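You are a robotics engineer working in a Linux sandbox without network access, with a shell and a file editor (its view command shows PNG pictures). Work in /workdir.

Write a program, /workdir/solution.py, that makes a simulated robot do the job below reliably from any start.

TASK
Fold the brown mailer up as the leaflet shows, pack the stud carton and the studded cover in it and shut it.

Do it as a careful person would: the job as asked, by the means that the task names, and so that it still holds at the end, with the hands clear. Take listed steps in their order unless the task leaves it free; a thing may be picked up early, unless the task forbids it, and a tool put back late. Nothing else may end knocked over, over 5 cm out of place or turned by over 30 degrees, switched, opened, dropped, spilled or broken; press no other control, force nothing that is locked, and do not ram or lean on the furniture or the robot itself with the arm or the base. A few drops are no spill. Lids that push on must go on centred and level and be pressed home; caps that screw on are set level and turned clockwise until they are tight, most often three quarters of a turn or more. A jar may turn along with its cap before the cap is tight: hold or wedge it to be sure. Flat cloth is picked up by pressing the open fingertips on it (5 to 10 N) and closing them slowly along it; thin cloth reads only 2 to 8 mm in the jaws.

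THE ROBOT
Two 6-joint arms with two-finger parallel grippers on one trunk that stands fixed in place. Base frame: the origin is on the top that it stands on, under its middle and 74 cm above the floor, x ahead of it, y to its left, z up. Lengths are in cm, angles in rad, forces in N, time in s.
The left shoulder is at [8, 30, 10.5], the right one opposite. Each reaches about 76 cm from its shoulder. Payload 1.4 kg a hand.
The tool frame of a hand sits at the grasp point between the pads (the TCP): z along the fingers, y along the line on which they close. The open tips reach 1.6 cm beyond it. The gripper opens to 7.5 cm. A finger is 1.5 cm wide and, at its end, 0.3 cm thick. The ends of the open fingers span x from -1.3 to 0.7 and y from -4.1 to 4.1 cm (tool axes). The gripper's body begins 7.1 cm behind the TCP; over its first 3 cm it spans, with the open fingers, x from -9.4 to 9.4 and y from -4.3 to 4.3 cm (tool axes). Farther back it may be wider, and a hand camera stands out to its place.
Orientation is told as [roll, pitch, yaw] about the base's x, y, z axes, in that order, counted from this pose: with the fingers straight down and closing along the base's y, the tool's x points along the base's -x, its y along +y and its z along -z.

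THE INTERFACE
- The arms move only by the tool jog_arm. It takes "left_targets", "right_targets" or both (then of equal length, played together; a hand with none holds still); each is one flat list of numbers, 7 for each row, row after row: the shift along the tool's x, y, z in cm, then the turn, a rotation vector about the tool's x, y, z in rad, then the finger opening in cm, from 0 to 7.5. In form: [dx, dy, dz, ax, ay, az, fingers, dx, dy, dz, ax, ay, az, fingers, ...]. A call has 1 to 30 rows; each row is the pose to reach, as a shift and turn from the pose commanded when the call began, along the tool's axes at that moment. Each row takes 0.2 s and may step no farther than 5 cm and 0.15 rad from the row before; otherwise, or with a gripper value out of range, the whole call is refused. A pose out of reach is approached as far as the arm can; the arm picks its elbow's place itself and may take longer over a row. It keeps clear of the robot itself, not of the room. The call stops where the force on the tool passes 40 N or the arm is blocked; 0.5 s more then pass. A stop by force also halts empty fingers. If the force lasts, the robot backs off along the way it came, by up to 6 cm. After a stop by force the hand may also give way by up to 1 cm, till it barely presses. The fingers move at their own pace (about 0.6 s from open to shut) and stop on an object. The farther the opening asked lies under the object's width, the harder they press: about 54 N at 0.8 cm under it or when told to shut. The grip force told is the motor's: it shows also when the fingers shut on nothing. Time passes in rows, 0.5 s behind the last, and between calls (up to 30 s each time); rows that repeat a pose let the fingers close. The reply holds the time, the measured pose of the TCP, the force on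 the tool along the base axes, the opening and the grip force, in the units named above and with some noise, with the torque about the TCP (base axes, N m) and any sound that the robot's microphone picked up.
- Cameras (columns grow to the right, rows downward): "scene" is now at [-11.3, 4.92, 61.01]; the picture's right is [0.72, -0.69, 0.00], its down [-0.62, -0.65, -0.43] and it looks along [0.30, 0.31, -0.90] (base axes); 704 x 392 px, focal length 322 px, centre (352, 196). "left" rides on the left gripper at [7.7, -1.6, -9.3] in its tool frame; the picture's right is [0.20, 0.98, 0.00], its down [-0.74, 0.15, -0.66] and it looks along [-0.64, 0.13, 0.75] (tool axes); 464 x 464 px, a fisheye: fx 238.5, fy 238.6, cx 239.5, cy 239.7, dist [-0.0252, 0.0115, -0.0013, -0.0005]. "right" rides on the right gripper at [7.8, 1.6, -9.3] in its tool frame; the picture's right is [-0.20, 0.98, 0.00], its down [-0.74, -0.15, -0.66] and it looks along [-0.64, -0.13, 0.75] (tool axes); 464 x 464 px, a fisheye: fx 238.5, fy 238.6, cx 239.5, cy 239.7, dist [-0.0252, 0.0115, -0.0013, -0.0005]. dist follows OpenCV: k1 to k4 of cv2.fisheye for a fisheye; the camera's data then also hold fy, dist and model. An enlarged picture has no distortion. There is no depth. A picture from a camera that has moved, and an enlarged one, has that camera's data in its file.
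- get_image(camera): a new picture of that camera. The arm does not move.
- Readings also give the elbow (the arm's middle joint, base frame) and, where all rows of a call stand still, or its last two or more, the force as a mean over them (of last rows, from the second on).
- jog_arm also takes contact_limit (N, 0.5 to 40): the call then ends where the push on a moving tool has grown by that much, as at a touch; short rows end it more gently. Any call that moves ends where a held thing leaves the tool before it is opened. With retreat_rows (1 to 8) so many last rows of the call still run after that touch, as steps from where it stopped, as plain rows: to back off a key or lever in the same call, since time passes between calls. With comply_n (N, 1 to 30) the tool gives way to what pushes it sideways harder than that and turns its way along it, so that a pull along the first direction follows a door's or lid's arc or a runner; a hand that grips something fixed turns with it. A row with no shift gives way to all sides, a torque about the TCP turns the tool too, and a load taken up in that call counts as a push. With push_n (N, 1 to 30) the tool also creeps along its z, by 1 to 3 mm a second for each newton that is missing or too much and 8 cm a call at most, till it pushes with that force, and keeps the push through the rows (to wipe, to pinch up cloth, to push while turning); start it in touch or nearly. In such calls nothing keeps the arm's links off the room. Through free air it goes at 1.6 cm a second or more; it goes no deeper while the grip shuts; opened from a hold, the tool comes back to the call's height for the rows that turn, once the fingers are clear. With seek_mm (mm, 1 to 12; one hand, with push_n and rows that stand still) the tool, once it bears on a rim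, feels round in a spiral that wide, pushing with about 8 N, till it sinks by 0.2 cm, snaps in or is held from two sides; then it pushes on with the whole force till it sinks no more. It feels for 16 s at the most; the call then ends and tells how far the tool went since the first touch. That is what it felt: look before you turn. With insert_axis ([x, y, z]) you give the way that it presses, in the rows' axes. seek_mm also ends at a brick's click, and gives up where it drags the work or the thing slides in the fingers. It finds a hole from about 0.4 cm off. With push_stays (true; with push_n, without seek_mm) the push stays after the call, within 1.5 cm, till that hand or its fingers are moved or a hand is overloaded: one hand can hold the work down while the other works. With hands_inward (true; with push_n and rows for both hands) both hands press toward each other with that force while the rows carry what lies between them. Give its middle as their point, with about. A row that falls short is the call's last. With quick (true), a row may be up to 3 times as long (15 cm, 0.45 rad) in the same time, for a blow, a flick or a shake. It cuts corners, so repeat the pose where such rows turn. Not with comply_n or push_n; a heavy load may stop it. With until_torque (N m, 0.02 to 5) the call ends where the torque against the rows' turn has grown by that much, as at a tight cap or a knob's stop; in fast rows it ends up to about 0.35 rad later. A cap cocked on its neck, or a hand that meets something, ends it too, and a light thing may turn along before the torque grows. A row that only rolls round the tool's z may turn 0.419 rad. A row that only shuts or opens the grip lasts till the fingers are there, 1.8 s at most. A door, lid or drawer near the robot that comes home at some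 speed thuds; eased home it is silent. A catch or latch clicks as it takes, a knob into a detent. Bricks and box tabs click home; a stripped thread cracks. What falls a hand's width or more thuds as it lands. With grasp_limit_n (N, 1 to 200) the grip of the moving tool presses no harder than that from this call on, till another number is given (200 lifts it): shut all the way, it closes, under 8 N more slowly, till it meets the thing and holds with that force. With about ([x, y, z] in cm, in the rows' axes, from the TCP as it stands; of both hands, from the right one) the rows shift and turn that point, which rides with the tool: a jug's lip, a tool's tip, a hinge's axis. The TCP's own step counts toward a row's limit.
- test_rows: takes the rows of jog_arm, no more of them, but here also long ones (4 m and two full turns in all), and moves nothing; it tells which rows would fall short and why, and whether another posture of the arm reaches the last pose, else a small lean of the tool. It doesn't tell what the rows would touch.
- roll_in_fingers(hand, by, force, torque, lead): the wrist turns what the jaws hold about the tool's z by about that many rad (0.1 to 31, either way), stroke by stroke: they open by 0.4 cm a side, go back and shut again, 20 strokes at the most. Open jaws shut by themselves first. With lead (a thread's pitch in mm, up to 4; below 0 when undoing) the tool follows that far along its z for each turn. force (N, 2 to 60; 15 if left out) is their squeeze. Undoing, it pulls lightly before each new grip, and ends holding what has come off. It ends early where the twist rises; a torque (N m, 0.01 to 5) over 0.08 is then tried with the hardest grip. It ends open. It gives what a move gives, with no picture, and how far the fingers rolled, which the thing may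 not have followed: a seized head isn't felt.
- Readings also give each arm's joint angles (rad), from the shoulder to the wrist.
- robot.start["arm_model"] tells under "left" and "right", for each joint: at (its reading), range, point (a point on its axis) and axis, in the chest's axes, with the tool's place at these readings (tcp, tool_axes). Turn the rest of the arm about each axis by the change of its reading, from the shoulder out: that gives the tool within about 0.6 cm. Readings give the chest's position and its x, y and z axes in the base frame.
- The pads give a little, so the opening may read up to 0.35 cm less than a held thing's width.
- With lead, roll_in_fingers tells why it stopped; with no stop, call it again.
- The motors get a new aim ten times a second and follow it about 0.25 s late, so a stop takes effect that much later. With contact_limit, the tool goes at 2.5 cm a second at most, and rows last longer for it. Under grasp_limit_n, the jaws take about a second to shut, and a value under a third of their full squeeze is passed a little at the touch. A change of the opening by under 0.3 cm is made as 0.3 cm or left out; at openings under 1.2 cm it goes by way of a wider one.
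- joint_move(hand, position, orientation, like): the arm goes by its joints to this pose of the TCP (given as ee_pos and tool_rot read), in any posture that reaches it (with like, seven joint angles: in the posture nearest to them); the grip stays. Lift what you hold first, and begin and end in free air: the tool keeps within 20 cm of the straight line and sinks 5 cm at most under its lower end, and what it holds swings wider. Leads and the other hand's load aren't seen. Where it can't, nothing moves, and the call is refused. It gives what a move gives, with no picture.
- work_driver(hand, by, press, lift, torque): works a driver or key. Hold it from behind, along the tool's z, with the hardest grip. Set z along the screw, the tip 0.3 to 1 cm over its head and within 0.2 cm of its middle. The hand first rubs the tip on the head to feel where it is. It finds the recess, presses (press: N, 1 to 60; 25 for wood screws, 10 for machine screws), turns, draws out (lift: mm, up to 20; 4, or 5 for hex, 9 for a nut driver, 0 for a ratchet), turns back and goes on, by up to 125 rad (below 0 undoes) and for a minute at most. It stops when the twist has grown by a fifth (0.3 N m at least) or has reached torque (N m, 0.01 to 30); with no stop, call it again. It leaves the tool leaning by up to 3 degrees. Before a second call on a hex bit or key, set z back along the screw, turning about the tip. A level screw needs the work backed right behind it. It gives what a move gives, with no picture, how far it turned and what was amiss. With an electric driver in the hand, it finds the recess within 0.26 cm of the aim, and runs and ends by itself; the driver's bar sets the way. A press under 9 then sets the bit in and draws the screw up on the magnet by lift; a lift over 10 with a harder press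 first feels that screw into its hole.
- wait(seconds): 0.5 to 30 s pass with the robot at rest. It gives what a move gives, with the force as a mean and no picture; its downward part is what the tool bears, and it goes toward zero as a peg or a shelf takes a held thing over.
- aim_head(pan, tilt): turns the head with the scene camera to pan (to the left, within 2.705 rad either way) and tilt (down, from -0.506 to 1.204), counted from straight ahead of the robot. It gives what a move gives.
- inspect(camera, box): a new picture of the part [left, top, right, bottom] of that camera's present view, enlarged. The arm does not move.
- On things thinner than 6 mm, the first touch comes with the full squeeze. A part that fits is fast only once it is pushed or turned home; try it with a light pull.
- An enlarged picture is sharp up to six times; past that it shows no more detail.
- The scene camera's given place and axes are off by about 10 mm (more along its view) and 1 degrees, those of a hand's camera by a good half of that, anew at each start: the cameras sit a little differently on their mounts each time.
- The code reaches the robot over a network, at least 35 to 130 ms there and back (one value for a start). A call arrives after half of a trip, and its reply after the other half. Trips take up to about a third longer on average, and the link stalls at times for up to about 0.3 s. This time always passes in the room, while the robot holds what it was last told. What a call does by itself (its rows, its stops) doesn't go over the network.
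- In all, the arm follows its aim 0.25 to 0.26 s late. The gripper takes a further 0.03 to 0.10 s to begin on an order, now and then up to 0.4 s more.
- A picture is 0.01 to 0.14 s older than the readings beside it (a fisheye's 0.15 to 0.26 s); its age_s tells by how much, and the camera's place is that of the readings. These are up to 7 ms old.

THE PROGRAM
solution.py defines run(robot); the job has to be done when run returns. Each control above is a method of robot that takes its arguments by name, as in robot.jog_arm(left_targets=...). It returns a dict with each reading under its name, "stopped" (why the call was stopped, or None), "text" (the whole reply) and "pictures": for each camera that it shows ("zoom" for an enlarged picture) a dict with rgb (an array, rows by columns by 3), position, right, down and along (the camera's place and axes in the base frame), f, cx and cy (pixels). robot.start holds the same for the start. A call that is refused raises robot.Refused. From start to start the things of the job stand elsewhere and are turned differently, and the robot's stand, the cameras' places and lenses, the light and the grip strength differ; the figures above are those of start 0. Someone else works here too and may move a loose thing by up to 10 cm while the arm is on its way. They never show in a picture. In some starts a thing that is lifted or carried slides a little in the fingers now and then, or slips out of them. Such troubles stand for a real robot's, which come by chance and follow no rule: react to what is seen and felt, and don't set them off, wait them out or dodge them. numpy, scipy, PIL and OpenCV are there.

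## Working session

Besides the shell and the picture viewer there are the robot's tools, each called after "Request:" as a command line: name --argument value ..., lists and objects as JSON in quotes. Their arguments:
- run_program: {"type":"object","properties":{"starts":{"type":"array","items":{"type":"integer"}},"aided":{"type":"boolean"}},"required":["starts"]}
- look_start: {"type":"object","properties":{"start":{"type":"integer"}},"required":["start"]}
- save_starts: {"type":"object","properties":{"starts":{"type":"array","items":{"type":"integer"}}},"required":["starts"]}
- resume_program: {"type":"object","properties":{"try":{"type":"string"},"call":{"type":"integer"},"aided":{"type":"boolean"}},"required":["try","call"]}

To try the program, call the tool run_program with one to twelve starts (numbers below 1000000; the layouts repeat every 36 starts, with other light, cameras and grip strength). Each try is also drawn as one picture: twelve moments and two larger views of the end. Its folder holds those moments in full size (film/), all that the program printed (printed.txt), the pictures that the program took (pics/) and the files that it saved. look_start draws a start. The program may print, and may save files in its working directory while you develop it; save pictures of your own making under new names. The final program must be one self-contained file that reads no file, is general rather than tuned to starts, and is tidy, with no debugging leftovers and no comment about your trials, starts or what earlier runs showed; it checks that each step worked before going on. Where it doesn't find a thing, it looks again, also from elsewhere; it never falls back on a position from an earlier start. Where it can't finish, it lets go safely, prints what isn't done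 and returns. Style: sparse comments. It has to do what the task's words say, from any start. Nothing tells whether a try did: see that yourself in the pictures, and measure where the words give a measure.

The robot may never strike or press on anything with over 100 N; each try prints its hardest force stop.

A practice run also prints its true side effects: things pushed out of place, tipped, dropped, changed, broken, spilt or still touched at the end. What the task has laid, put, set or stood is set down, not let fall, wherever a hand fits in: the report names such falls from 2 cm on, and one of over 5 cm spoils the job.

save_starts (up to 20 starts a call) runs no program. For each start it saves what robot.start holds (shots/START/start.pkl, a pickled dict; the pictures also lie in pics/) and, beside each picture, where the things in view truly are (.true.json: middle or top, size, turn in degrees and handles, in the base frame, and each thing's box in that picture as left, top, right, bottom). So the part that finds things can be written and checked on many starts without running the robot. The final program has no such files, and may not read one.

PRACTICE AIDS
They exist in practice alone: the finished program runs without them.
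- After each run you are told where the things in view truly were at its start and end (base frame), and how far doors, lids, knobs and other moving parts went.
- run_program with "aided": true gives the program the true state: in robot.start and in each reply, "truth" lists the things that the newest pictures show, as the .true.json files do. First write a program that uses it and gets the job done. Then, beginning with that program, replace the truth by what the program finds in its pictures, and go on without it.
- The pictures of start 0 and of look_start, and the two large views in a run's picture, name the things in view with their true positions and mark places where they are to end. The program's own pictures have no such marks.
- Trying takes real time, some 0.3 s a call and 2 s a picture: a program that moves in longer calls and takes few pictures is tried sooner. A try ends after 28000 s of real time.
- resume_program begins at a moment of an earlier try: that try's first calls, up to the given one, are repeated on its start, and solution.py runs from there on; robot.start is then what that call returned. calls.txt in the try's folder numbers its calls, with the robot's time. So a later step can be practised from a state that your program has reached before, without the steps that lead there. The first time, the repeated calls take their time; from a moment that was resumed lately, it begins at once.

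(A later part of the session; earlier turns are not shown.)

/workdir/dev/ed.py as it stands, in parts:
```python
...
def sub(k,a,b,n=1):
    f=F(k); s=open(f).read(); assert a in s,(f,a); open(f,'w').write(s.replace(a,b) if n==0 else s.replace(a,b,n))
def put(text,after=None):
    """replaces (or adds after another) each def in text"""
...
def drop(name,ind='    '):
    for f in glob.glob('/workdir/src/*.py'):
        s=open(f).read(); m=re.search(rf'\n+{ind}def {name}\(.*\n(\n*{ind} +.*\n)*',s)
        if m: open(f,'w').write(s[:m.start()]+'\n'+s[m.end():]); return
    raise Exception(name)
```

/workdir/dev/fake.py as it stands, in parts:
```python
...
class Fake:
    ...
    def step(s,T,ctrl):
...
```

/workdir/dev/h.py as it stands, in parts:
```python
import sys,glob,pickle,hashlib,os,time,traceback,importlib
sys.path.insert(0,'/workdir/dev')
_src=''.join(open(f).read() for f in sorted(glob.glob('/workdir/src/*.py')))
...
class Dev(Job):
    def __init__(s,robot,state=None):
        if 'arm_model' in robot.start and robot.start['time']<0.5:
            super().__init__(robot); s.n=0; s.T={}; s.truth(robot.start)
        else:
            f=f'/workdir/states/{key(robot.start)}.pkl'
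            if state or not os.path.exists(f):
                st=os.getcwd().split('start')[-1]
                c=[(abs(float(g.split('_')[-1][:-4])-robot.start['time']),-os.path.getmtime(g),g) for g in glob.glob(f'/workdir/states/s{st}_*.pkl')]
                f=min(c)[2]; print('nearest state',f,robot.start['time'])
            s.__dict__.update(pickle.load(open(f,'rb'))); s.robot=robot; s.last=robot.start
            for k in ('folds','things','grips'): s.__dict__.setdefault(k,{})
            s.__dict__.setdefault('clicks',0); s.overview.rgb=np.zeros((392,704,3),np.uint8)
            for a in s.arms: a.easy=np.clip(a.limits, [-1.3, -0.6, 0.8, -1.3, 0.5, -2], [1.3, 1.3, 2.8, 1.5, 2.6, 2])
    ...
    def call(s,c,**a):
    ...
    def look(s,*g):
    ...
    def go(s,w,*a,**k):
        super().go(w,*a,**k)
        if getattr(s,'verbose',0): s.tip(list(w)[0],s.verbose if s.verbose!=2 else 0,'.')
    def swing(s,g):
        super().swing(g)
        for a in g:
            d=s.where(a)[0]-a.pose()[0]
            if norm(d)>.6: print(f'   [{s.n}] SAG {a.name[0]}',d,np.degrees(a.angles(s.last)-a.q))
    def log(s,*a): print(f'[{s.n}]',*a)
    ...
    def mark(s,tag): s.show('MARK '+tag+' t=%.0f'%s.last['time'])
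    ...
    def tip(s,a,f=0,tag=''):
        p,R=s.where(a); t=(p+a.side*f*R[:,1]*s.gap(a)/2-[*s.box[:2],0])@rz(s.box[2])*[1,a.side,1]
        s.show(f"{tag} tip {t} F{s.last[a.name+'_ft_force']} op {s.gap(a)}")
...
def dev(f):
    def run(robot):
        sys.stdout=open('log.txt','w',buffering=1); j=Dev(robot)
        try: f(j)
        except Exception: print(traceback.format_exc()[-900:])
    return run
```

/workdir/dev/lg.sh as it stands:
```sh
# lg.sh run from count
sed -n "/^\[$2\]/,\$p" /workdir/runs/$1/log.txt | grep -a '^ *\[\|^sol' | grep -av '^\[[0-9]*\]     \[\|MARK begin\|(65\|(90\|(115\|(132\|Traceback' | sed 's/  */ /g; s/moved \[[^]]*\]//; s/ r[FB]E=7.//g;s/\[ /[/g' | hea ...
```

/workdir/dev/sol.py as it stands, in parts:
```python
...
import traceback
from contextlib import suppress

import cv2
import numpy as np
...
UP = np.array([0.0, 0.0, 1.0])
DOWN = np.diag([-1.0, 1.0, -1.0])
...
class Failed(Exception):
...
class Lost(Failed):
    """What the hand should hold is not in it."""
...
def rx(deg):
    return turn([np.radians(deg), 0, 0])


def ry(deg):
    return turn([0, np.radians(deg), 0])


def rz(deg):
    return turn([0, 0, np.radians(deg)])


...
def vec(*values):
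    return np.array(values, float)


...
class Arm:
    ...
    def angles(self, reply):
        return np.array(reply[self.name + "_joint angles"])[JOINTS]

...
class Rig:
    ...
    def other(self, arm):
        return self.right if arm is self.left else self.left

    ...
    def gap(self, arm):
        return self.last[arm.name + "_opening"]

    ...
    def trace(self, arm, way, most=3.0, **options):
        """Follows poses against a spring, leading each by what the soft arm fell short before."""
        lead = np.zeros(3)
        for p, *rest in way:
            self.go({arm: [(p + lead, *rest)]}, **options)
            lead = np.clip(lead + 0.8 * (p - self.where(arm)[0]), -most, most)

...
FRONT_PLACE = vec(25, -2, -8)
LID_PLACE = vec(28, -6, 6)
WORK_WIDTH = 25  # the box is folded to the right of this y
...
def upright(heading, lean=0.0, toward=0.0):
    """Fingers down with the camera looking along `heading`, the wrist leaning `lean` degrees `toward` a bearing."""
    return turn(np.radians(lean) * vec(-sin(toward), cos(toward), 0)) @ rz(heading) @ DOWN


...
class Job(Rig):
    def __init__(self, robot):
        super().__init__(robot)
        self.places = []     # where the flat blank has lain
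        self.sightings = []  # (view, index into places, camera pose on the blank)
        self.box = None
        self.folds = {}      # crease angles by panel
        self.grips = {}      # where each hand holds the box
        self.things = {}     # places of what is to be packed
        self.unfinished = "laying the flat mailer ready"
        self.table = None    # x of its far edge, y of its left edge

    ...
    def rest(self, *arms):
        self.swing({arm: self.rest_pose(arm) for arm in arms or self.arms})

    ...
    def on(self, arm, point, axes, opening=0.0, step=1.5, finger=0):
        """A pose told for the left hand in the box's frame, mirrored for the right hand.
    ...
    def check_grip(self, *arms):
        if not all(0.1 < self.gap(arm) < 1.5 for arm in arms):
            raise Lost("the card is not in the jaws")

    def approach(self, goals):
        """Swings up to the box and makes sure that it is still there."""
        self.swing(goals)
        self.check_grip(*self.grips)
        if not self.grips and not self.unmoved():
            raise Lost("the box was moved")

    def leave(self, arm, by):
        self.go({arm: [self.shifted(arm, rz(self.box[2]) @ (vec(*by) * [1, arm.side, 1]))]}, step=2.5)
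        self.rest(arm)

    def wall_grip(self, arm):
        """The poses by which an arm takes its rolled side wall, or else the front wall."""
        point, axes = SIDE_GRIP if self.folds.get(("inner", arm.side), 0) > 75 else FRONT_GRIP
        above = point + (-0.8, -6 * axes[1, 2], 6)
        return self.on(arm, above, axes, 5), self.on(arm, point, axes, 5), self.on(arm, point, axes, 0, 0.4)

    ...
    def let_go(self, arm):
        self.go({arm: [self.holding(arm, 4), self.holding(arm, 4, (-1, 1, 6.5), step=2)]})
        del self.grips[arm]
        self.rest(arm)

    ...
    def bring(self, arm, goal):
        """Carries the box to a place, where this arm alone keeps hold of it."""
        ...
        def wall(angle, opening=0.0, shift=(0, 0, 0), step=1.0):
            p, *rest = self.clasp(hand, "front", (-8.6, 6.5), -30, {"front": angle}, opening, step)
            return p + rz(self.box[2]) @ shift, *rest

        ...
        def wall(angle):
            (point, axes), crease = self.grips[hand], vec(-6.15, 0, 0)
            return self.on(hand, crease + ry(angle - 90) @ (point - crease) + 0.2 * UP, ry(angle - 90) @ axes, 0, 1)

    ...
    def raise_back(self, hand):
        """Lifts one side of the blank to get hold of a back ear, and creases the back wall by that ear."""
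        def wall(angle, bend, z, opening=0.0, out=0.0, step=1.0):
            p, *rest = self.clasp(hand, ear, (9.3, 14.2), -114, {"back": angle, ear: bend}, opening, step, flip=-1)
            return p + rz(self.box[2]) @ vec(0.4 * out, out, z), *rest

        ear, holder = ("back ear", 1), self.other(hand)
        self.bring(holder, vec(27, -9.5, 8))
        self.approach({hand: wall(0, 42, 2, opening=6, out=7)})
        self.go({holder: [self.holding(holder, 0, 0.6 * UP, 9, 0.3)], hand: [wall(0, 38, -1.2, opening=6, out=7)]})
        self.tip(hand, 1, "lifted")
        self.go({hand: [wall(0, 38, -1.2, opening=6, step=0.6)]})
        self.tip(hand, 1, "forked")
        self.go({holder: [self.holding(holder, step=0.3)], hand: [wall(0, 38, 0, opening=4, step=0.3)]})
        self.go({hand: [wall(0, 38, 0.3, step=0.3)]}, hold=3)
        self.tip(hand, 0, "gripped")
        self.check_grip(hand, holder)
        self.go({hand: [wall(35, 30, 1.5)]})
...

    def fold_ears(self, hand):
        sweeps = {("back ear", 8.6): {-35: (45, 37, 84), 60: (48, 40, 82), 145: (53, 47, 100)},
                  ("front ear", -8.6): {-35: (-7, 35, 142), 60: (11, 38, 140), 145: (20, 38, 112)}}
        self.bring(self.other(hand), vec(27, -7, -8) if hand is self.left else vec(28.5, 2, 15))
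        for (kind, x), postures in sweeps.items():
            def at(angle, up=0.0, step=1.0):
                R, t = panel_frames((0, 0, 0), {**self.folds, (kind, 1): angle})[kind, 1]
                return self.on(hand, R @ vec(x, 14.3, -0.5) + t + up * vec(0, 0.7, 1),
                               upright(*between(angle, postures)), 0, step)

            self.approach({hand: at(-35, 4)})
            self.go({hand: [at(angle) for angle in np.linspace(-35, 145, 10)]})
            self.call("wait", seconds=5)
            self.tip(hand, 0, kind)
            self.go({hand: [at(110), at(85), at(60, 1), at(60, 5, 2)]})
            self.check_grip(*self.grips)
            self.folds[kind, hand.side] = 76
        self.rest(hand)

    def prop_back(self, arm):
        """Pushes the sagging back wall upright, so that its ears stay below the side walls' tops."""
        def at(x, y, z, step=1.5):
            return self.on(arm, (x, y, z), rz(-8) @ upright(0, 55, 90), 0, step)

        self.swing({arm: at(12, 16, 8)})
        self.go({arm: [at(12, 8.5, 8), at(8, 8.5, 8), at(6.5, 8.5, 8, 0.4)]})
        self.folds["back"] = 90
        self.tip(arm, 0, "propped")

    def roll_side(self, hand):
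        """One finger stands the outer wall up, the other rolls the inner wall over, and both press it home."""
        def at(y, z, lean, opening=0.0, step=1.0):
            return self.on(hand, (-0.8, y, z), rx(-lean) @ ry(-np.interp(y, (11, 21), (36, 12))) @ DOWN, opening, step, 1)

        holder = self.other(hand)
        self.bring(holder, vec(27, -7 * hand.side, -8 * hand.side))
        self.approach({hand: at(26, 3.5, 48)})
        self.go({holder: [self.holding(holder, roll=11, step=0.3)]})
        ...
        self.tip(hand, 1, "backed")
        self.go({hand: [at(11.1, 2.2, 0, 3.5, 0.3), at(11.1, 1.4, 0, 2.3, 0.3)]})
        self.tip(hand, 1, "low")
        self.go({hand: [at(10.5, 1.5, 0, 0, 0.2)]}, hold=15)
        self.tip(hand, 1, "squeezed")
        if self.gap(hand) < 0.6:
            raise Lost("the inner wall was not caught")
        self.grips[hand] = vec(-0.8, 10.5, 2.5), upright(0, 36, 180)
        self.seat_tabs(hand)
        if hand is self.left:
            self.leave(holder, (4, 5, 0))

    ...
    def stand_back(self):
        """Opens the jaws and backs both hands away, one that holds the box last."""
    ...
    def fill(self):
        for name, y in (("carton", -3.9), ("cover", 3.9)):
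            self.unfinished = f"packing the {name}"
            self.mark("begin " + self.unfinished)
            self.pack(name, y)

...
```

```bash
cd /workdir; cat > /tmp/e.py <<'E'
import sys; sys.path.insert(0,'/workdir/dev')
from ed import *
put('''
    def holding(self, arm, opening=0.0, by=(0, 0, 0), roll=0.0, pitch=0.0, step=1.0):
        """The pose of a hand that holds the box, shifted `by`.

        `roll` lifts the box's other end; `pitch` turns the front wall inward about its crease.
        """
        (point, axes), tilt, pivot = self.grips[arm], rx(-roll) @ ry(pitch), vec(-6.15, 10.8, 0)
        return self.on(arm, pivot + tilt @ (point - pivot) + by, tilt @ axes, opening, step)

    def crease_front(self, hand):
        """Bends the front wall far over, so that it springs back upright."""
        self.bring(hand, FRONT_PLACE)
        self.box = FRONT_PLACE
        self.go({hand: [self.holding(hand, by=0.2 * UP, pitch=pitch) for pitch in (15, 30, 45, 58)]})
        self.call("wait", seconds=6)
        self.tip(hand, 0, "over")
        self.go({hand: [self.holding(hand, pitch=pitch) for pitch in (35, 15, 0)]})
        self.check_grip(hand)
''')
sub('50','self.holding(holder, 0, 0.6 * UP, 9, 0.3)','self.holding(holder, by=0.6 * UP, roll=9, step=0.3)')
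sub('50','np.linspace(-35, 145, 10)','np.linspace(-35, 157, 11)')
drop('prop_back'); drop('roll_side'); drop('seat_tabs')
put('''
    def beside(self, hand, y, z, lean, opening=0.0, step=1.0):
        """The pose with the outer fingertip at this height beside the box, the jaws across the side wall."""
        return self.on(hand, (-0.8, y, z), rx(-lean) @ ry(-np.interp(y, (11, 21), (36, 12))) @ DOWN, opening, step, 1)

    def push_side(self, hand):
        self.trace(hand, [self.beside(hand, y, z, 52, 6) for y, z in [(17.3, 4.7), (14, 4.9), (11.3, 4.6)]], 1)
        self.tip(hand, 1, "up")

    def raise_side(self, hand):
        """Tilts the box to get a finger under a side wall, and stands that wall up."""
        holder, at = self.other(hand), partial(self.beside, hand)
        self.bring(holder, SIDE_PLACE * [1, hand.side, hand.side])
        self.approach({hand: at(26, 3.5, 48)})
        self.go({holder: [self.holding(holder, roll=11, step=0.3)]})
        self.go({hand: [at(24.5, 1.2, 48), at(21.2, 1.2, 48)]})
        self.go({hand: [at(19.8, 4.4, 48)], holder: [self.holding(holder, pitch=-8, step=0.3)]})
        self.tip(hand, 1, "under")
        self.check_grip(holder)
        self.go({hand: [at(19.3, 5, 50, 3.3)]})
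        self.push_side(hand)
        self.call("wait", seconds=3)
        self.go({hand: [at(23, 5, 52, 6)], holder: [self.holding(holder)]})
        self.folds.update({("outer", hand.side): 50, ("top", hand.side): 25})
        self.rest(hand)

    def roll_side(self, hand):
        """One finger holds the outer wall upright, the other rolls the inner wall over, and both press it home."""
        def prop(x, y=8.5, step=0.5):
            return self.on(helper, (x, y, 8), rz(-8) @ upright(0, 55, 90), 0, step)

        helper, at, sagging = self.other(hand), partial(self.beside, hand), not self.locked
        self.bring(helper, SIDE_PLACE * [1, hand.side, hand.side])
        self.approach({hand: at(23, 5, 52, 6)})
        self.clicks = 0
        self.push_side(hand)
        self.go({hand: [at(11, 4.5, 33, 5.7, 0.5)]})
        self.tip(hand, 1, "caged")
        self.let_go(helper)
        if sagging:  # the tabs lock only while the back wall is upright
            self.swing({helper: prop(12, 16)})
            self.go({helper: [prop(12, step=1.5), prop(8, step=1.5), prop(6.5)]})
            self.folds["back"] = 88
        self.go({hand: [at(11.1, 4.5, 12, 5.6, 0.5), at(11.1, 3.5, 0, 4.7, 0.5)]})
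        self.tip(hand, 1, "backed")
        self.go({hand: [at(11.1, 2.2, 0, 3.5, 0.3), at(11.1, 1.4, 0, 2.3, 0.3), at(10.5, 1.5, 0, 0, 0.2)]}, hold=15)
        self.tip(hand, 1, "squeezed")
        if self.gap(hand) < 0.6:
            raise Lost("the inner wall was not caught")
        self.grips[hand] = vec(-0.8, 10.5, 2.5), upright(0, 36, 180)
        for force, x in zip((8, 7, 8, 9, 7, 8, 6, 10), np.linspace(4.9, 3.5, 8)):
            if self.clicks:
                break
            if sagging:
                self.go({helper: [prop(x)]})
            self.stroke_down(hand, force)
        if sagging:
            self.leave(helper, (6, 5, 0))
        if not self.clicks:
            raise Failed("the tabs did not click home")
        self.locked.append(hand)
        self.folds.update({(kind, hand.side): 90 for kind in ("outer", "top", "inner", "front ear", "back ear")})
        self.go({hand: [self.holding(hand, 2.5, -UP), self.holding(hand, 2.5)]})
        self.go({hand: [self.holding(hand, step=0.3)]}, hold=2, grasp_limit_n=200)
        self.tip(hand, 0, f"held clicks {self.clicks}")

    def stroke_down(self, hand, force):
        """Slides the lightly shut jaws down the doubled wall, which drives its tabs into the floor."""
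        self.go({hand: [self.holding(hand, 1.3, step=0.3), self.holding(hand, 1.3, 1.5 * UP)]}, hold=1)
        self.go({hand: [self.holding(hand, 0, 1.5 * UP)]}, hold=6, grasp_limit_n=force)
        self.tip(hand, 0, f"light {self.last.get(hand.name + '_finger_force')}")
        self.go({hand: [self.holding(hand, 0, (0, 0.3, -2.8), step=0.25)]}, hold=2)
        self.tip(hand, 0, f"slid {self.clicks}")
        self.go({hand: [self.holding(hand, 0, -UP)]})
''',after='fold_ears')
sub('10','from contextlib import suppress\n','from contextlib import suppress\nfrom functools import partial\n')
sub('40','LID_PLACE =','SIDE_PLACE = vec(27, -7, -8)\nLID_PLACE =')
sub('40','        self.things = {} ','        self.locked = []     # the hands on whose side the wall is locked\n        self.things = {} ')
sub('48','self.folds.get(("inner", arm.side), 0) > 75','arm in self.locked')
sub('dev/h.py',"s.__dict__.setdefault('clicks',0);","s.__dict__.setdefault('clicks',0); s.__dict__.setdefault('locked',[]);")
put('''
    def fold(self, what, step, hand, creases=None, slack=0):
        """Repeats a step until it has worked.

        Where creases are named, the head camera has to see them within `slack` degrees of these angles.
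        """
        self.unfinished, creases = what, creases or {}
        for _ in range(4):
            self.mark("begin " + what)
            guesses = [{name: angle + share * (self.folds.get(name, 0) - angle) for name, angle in creases.items()}
                       for share in ((0, 0.5, 1) if creases else (0,))]
            try:
                step(hand)
                went_through = True
            except Failed:
                self.log("FAILED", traceback.format_exc()[-400:])
                self.stand_back()
                guesses.reverse()
                went_through = False
            self.look(*guesses)
            if went_through and all(self.folds[name] > angle - slack for name, angle in creases.items()):
                return
        raise Failed("it did not stay folded")

    def fold_tray(self):
        self.fold("raising the front wall", self.raise_front, self.right, {"front": 72}, 22)
        self.fold("creasing the front wall", self.crease_front, self.right)
        self.fold("raising the back wall", self.raise_back, self.left, {"back": 80}, 14)
        for hand in (self.right, self.left):
            self.fold(f"folding the {hand.name} ears", self.fold_ears, hand, {("back ear", hand.side): 78}, 30)
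        for hand in (self.left, self.right):
            walls = {("outer", hand.side): 50, ("top", hand.side): 25}
            self.fold(f"raising the {hand.name} side wall", self.raise_side, hand, walls, 28)
        for hand in (self.right, self.left):
            self.fold(f"rolling the {hand.name} side wall", self.roll_side, hand)
''')
E
python3 /tmp/e.py; cat > solution.py <<'E'
import sys; sys.path.insert(0,'/workdir/dev')
from h import *
def main(j):
    self=j; j.snap=lambda *a,**k:None
    for hand in (self.left, self.right):
        walls = {("outer", hand.side): 50, ("top", hand.side): 25}
        self.fold(f"raising the {hand.name} side wall", self.raise_side, hand, walls, 28)
    for hand in (self.right, self.left):
        j.mark('roll'); self.roll_side(hand); j.look()
    j.fill(); j.mark('filled')
run=dev(main)
E
```

```text
(no output)
```

Request:
resume_program --try "072_start4" --call 267 --aided true

```text
start 4: the program ran to its end; ended at 763 s after 103 calls; force stops 0; side effects: spares box left side is still touched; spares box left roll is still touched; spares box left inner is still touched; picture: runs/077_start4/film.png
truly, at the start (base frame, cm): brown mailer middle [22.8, 8.7, 0.2], turned 63.0 degrees; stud carton middle [27.4, 37.9, 1.0], turned -33.0 degrees; brown mailer inside top [22.4, 8.9, 0.3], turned 63.0 degrees; studded cover middle [10.5, 47.9, 0.9], turned 165.0 degrees; brown mailer right inner wall middle [32.2, 27.0, 0.2], turned to 0.0 degrees (shut 90.0, open 0.0); brown mailer right wall top middle [30.7, 24.1, 0.2], turned to 0.0 degrees (shut 90.0, open 0.0); brown mailer right outer wall middle [29.1, 21.1, 0.2], turned to 0.0 degrees (shut 90.0, open 0.0); brown mailer right front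 ear middle [36.9, 16.3, 0.2], turned to -0.0 degrees (shut 90.0, open 0.0); brown mailer right back ear middle [20.7, 24.6, 0.2], turned to 0.0 degrees (shut 90.0, open 0.0); brown mailer front wall middle [31.0, 4.5, 0.2], turned to 0.0 degrees (shut 90.0, open 0.0); brown mailer left front ear middle [24.8, -7.2, 0.2], turned to -0.0 degrees (shut 90.0, open 0.0); brown mailer right lid wing middle [11.9, 27.7, 0.2], turned to 0.0 degrees (shut 90.0, open 0.0); brown mailer back wall middle [14.6, 12.9, 0.2], turned to -0.0 degrees (shut 90.0, open 0.0); brown mailer left inner wall middle [13.4, -9.7, 0.2], turned to 0.0 degrees (shut 90.0, open 0.0); brown mailer left wall top middle [14.9, -6.7, 0.2], turned to 0.0 degrees (shut 90.0, open 0.0); brown mailer left outer wall middle [16.5, -3.7, 0.2], turned to 0.0 degrees (shut 90.0, open 0.0)
truly, at the end (base frame, cm): brown mailer middle [28.4, -13.8, 0.2], turned -99.0 degrees; stud carton middle [27.4, 37.9, 1.0], turned -33.0 degrees; brown mailer inside top [28.8, -13.9, 0.3], turned -99.0 degrees; studded cover middle [10.5, 47.9, 0.9], turned 165.0 degrees; brown mailer left wall top middle [30.6, 0.2, 5.6], turned to 32.5 degrees (shut 90.0, open 0.0); brown mailer left inner wall middle [30.6, 0.5, 8.9], turned to -3.1 degrees (shut 90.0, open 0.0); brown mailer left outer wall middle [30.3, -1.4, 2.7], turned to 56.3 degrees (shut 90.0, open 0.0); brown mailer left front ear middle [26.5, -2.7, 3.2], turned to 85.8 degrees (shut 90.0, open 0.0); brown mailer left back ear middle [33.3, -3.9, 3.0], turned to 88.0 degrees (shut 90.0, open 0.0); brown mailer left lid wing middle [36.0, -2.9, 12.4], turned to 0.3 degrees (shut 90.0, open 0.0); brown mailer front wall middle [22.2, -12.9, 3.2], turned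 to 87.7 degrees (shut 90.0, open 0.0); brown mailer back wall middle [34.5, -14.8, 3.2], turned to 90.9 degrees (shut 90.0, open 0.0); brown mailer lid middle [34.2, -14.7, 12.2], turned to 0.6 degrees (shut 90.0, open 0.0); brown mailer right lid wing middle [32.4, -26.5, 12.4], turned to 0.7 degrees (shut 90.0, open 0.0); brown mailer tuck flap middle [34.0, -14.7, 20.9], turned to -0.1 degrees (shut 90.0, open 0.0); brown mailer right wall top middle [26.8, -24.2, 6.3], turned to 78.2 degrees (shut 90.0, open 0.0)
truly, parts that move: brown mailer right inner wall turns from 90 (shut) to 0 (open) degrees: 0 at the start, 0 to 112.1 on the way, 101 at the end; brown mailer right wall top turns from 90 (shut) to 0 (open) degrees: 0 at the start, 0 to 80.1 on the way, 78.2 at the end; brown mailer right outer wall turns from 90 (shut) to 0 (open) degrees: 0 at the start, -0.1 to 92.7 on the way, 89.7 at the end; brown mailer right front ear turns from 90 (shut) to 0 (open) degrees: -0 at the start, -11.6 to 123.1 on the way, 89.5 at the end; brown mailer right back ear turns from 90 (shut) to 0 (open) degrees: 0 at the start, -1.1 to 129.6 on the way, 89.6 at the end; brown mailer front wall turns from 90 (shut) to 0 (open) degrees: 0 at the start, 0 to 141.7 on the way, 87.7 at the end; brown mailer left front ear turns from 90 (shut) to 0 (open) degrees: -0 at the start, -11.6 to 132.2 on the way, 85.8 at the end; brown mailer right lid wing turns from 90 (shut) to 0 (open) degrees: 0 at the start, 0 to 1.1 on the way, 0.7 at the end
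```

```bash
cd /workdir; sh dev/lg.sh 077_start4 267 110 190
```

```text
[269] LOOK 0.012 err [0.17 -0.02 0.76]  FW=90/88 BW=72/71 0.3s
 [273] TIGHT arms 22.4 trunk 10.7 own 2.5
[273] under tip [-0.91 19.93 3.92] F[3.4, 3.2, -1.8] op 0.0 box [26.3 -6.7 -8. ] FW=81 BW=71 lFE=76 lBE=75 lOW=24 lWT=9 lIW=8
 [274] TIGHT arms 19.1 trunk 10.7 own 2.5
 [275] TIGHT arms 15.4 trunk 10.7 own 2.5
 [276] TIGHT arms 12.3 trunk 10.7 own 2.5
 [277] TIGHT arms 9.9 trunk 9.0 own 2.5
[277] up tip [-0.61 11.78 4.59] F[0.7, 4.3, 2.2] op 5.98 box [26.5 -6.9 -9. ] FW=81 BW=71 lFE=109 lBE=99 lOW=93 lWT=29 lIW=12
[281] LOOK 0.011 err [0.19 0.01 0.93]  FW=90/89 BW=72/71 lOW=44/49 lWT=22/13 0.8s
[284] LOOK 0.017 err [0.16 0.07 0.75]  FW=90/84 BW=72/71 0.2s
[286] LOOK 0.010 err [0.15 0.14 0.79]  FW=90/84 BW=72/71 0.2s
[287] held tip [-6.12 6.55 3.09] F[-0.6, 2.5, -0.3] op 0.23 box [26.6 -6.3 -7. ] FW=90 BW=71 lFE=87 lBE=75 lOW=47 lWT=13
[289] LOOK 0.011 err [0.2 0.22 0.12]  FW=90/89 BW=71/71 0.2s
[293] under tip [-0.88 20.01 3.77] F[3.6, -1.8, 0.1] op 0.0 box [27.2 7. 8. ] tilt 1 FW=82 BW=71 lFE=80 lBE=75 lOW=47 rOW=19 lWT=13 rWT=9 rIW=8
[297] up tip [-0.74 11.97 4.41] F[2.2, -3.9, 2.6] op 5.99 box [27.4 7.6 10. ] FW=82 BW=71 lFE=79 rFE=108 lBE=75 rBE=98 lOW=47 rOW=93 lWT=13 rWT=24 rIW=12
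[301] LOOK 0.010 err [0.15 0.22 -0.06]  FW=90/89 BW=71/70 rOW=43/48 rWT=21/10 0.8s
[301] MARK roll t=606 box [27.3 7.2 9. ] FW=89 BW=70 lFE=86 rFE=86 lBE=75 lOW=46 rOW=48 lWT=13 rWT=10
[303] LOOK 0.011 err [0.12 0.24 0.18]  FW=90/89 BW=71/70 0.2s
[307] up tip [-0.49 11.61 4.61] F[2.4, -2.8, 3.1] op 5.99 box [27. 7.2 9. ] FW=89 BW=70 lFE=86 rFE=90 lBE=75 rBE=95 lOW=46 rOW=90 lWT=13 rWT=36 rIW=12
[308] caged tip [-0.14 11.01 5.09] F[-0.6, -5.2, 0.3] op 5.69 box [27. 7.2 9. ] FW=89 BW=70 lFE=86 rFE=90 lBE=75 rBE=99 lOW=46 rOW=90 lWT=13 rWT=52 rIW=19
[313] backed tip [-0.08 10.1 4.45] F[-0.6, -2.6, -0.1] op 4.7 box [26.5 7.7 12. ] FW=88 BW=84 lFE=86 rFE=90 lBE=80 rBE=90 lOW=45 rOW=90 lWT=13 rWT=79 rIW=38
[314] squeezed tip [-0.02 9.7 2.47] F[0.7, 2.2, 4.8] op 0.86 box [26.7 8.3 10. ] tilt 2 FW=88 BW=86 lFE=86 rFE=90 lBE=82 rBE=90 lOW=44 rOW=90 lWT=13 rWT=68 rIW=112
[317] light 7.6 tip [-1.01 10.62 3.61] F[-0.4, -0.2, -0.2] op 0.94 box [25.9 6.7 11. ] FW=88 BW=89 lFE=86 rFE=90 lBE=84 rBE=90 lOW=43 rOW=90 lWT=13 rWT=72 rIW=108
[318] slid 0 tip [-0.03 10.31 1.67] F[-4.3, -2.0, 12.0] op 0.97 box [26. 7. 12.] FW=88 BW=88 lFE=86 rFE=90 lBE=84 rBE=90 lOW=43 rOW=90 lWT=13 rWT=76 rIW=104
[322] light 4.7 tip [-0.72 10.34 3.94] F[-0.1, -0.6, 0.2] op 0.95 box [25.4 6.9 10. ] FW=88 BW=88 lFE=86 rFE=90 lBE=84 rBE=90 lOW=43 rOW=90 lWT=13 rWT=76 rIW=104
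[323] slid 0 tip [0.03 10.23 1.03] F[-1.6, -0.5, 7.3] op 0.95 box [25.4 6.9 10. ] FW=88 BW=87 lFE=86 rFE=90 lBE=84 rBE=90 lOW=43 rOW=90 lWT=13 rWT=78 rIW=102
[327] light 31.3 tip [-0.68 10.37 3.96] F[-0.7, -0.7, -0.6] op 0.88 box [24.9 6.7 9. ] FW=88 BW=87 lFE=86 rFE=90 lBE=83 rBE=90 lOW=43 rOW=90 lWT=13 rWT=77 rIW=103
[328] slid 0 tip [0.56 9.66 3.44] F[-7.0, -3.4, 21.4] op 0.9 box [25.6 7.5 11. ] tilt 1 FW=88 BW=88 lFE=86 rFE=90 lBE=85 rBE=90 lOW=43 rOW=90 lWT=13 rWT=77 rIW=103
[332] light 26.8 tip [-0.97 10.34 3.73] F[-1.0, -0.5, -0.1] op 0.92 box [25.3 6.9 10. ] FW=88 BW=89 lFE=86 rFE=90 lBE=86 rBE=90 lOW=43 rOW=90 lWT=13 rWT=77 rIW=104
[333] slid 0 tip [0.17 9.71 3.31] F[-8.0, -4.3, 21.7] op 0.92 box [25.9 7.6 13. ] tilt 1 FW=88 BW=90 lFE=86 rFE=90 lBE=86 rBE=90 lOW=43 rOW=90 lWT=13 rWT=77 rIW=104
[337] light 23.4 tip [-1.03 10.41 3.81] F[0.1, -1.5, 0.7] op 0.94 box [25.7 6.9 12. ] FW=88 BW=91 lFE=86 rFE=90 lBE=88 rBE=90 lOW=43 rOW=90 lWT=13 rWT=77 rIW=103
[338] slid 0 tip [0.24 9.53 3.34] F[-8.4, -3.2, 21.2] op 0.95 box [26.3 7.8 14. ] tilt 1 FW=88 BW=91 lFE=86 rFE=90 lBE=88 rBE=90 lOW=43 rOW=90 lWT=13 rWT=76 rIW=104
[342] light 9.4 tip [-1.04 10.22 3.78] F[-0.7, -0.5, -0.9] op 1.06 box [25.8 7.1 14. ] FW=88 BW=91 lFE=86 rFE=90 lBE=88 rBE=90 lOW=43 rOW=90 lWT=13 rWT=78 rIW=103
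[343] slid 0 tip [-0.12 9.99 1.61] F[-3.8, -1.8, 11.5] op 1.04 box [25.8 7.2 14. ] FW=88 BW=91 lFE=86 rFE=90 lBE=88 rBE=90 lOW=43 rOW=90 lWT=13 rWT=80 rIW=100
[347] light 23.2 tip [-1.17 10.3 3.84] F[-0.6, -0.4, -0.4] op 0.94 box [25.2 6.9 12. ] FW=88 BW=91 lFE=86 rFE=90 lBE=88 rBE=90 lOW=43 rOW=90 lWT=13 rWT=79 rIW=101
[348] slid 0 tip [0.05 9.65 3.2 ] F[-7.9, -4.6, 22.4] op 0.95 box [25.8 7.7 14. ] tilt 1 FW=88 BW=91 lFE=86 rFE=90 lBE=88 rBE=90 lOW=43 rOW=90 lWT=13 rWT=79 rIW=102
 [351] TXT ['heard: click, click']
[352] light 9.1 tip [-1.04 10.4 3.86] F[-0.3, 0.1, -0.7] op 1.06 box [25.2 6.8 14. ] FW=88 BW=91 lFE=86 rFE=90 lBE=88 rBE=90 lOW=43 rOW=90 lWT=13 rWT=80 rIW=101
[353] slid 2 tip [-0.13 10.18 1.5 ] F[-3.5, -2.2, 10.2] op 1.04 box [25.2 6.9 14. ] FW=88 BW=91 lFE=86 rFE=90 lBE=88 rBE=90 lOW=43 rOW=90 lWT=13 rWT=80 rIW=100
[358] held clicks 2 tip [-0.87 10.2 2.64] F[-0.1, -0.2, 0.5] op 0.86 box [25.4 6.9 9. ] FW=87 BW=91 lFE=83 rFE=90 lBE=88 rBE=90 lOW=43 rOW=90 lWT=13 rWT=79 rIW=101
[359] LOOK 0.034 err [-0.12 0.47 -0.03]  FW=90/87 BW=92/91 0.2s
[359] MARK roll t=732 box [25.4 6.9 9. ] FW=87 BW=91 lFE=83 rFE=90 lBE=88 rBE=90 lOW=43 rOW=90 lWT=13 rWT=79 rIW=101
[361] LOOK 0.030 err [0.19 0.39 0.09]  FW=90/87 BW=92/91 0.3s
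[365] up tip [-0.9 11.67 4.16] F[1.7, 2.7, 1.8] op 5.99 box [27.3 -8. -9. ] FW=87 BW=91 lFE=88 rFE=90 lBE=89 rBE=90 lOW=73 rOW=90 lWT=11 rWT=79 rIW=101
[366] caged tip [-0.94 11.39 4.18] F[-1.0, 3.8, -1.7] op 5.71 box [27.3 -8. -9. ] FW=87 BW=91 lFE=88 rFE=90 lBE=89 rBE=90 lOW=75 rOW=90 lWT=13 rWT=79 rIW=101
[369] backed tip [-0.45 10.76 4.37] F[-2.2, 4.3, 1.7] op 4.64 box [27.8 -11.8 -8. ] FW=88 BW=91 lFE=86 rFE=90 lBE=88 rBE=90 lOW=56 rOW=90 lWT=19 rWT=78 lIW=5 rIW=101
[370] squeezed tip [0.84 8.14 4.54] F[-2.8, -0.7, 9.9] op 0.4 box [28.4 -13.8 -9. ] FW=88 BW=91 lFE=86 rFE=90 lBE=88 rBE=90 lOW=56 rOW=90 lWT=32 rWT=78 lIW=-3 rIW=101
sol.Lost: the inner wall was not caught
```

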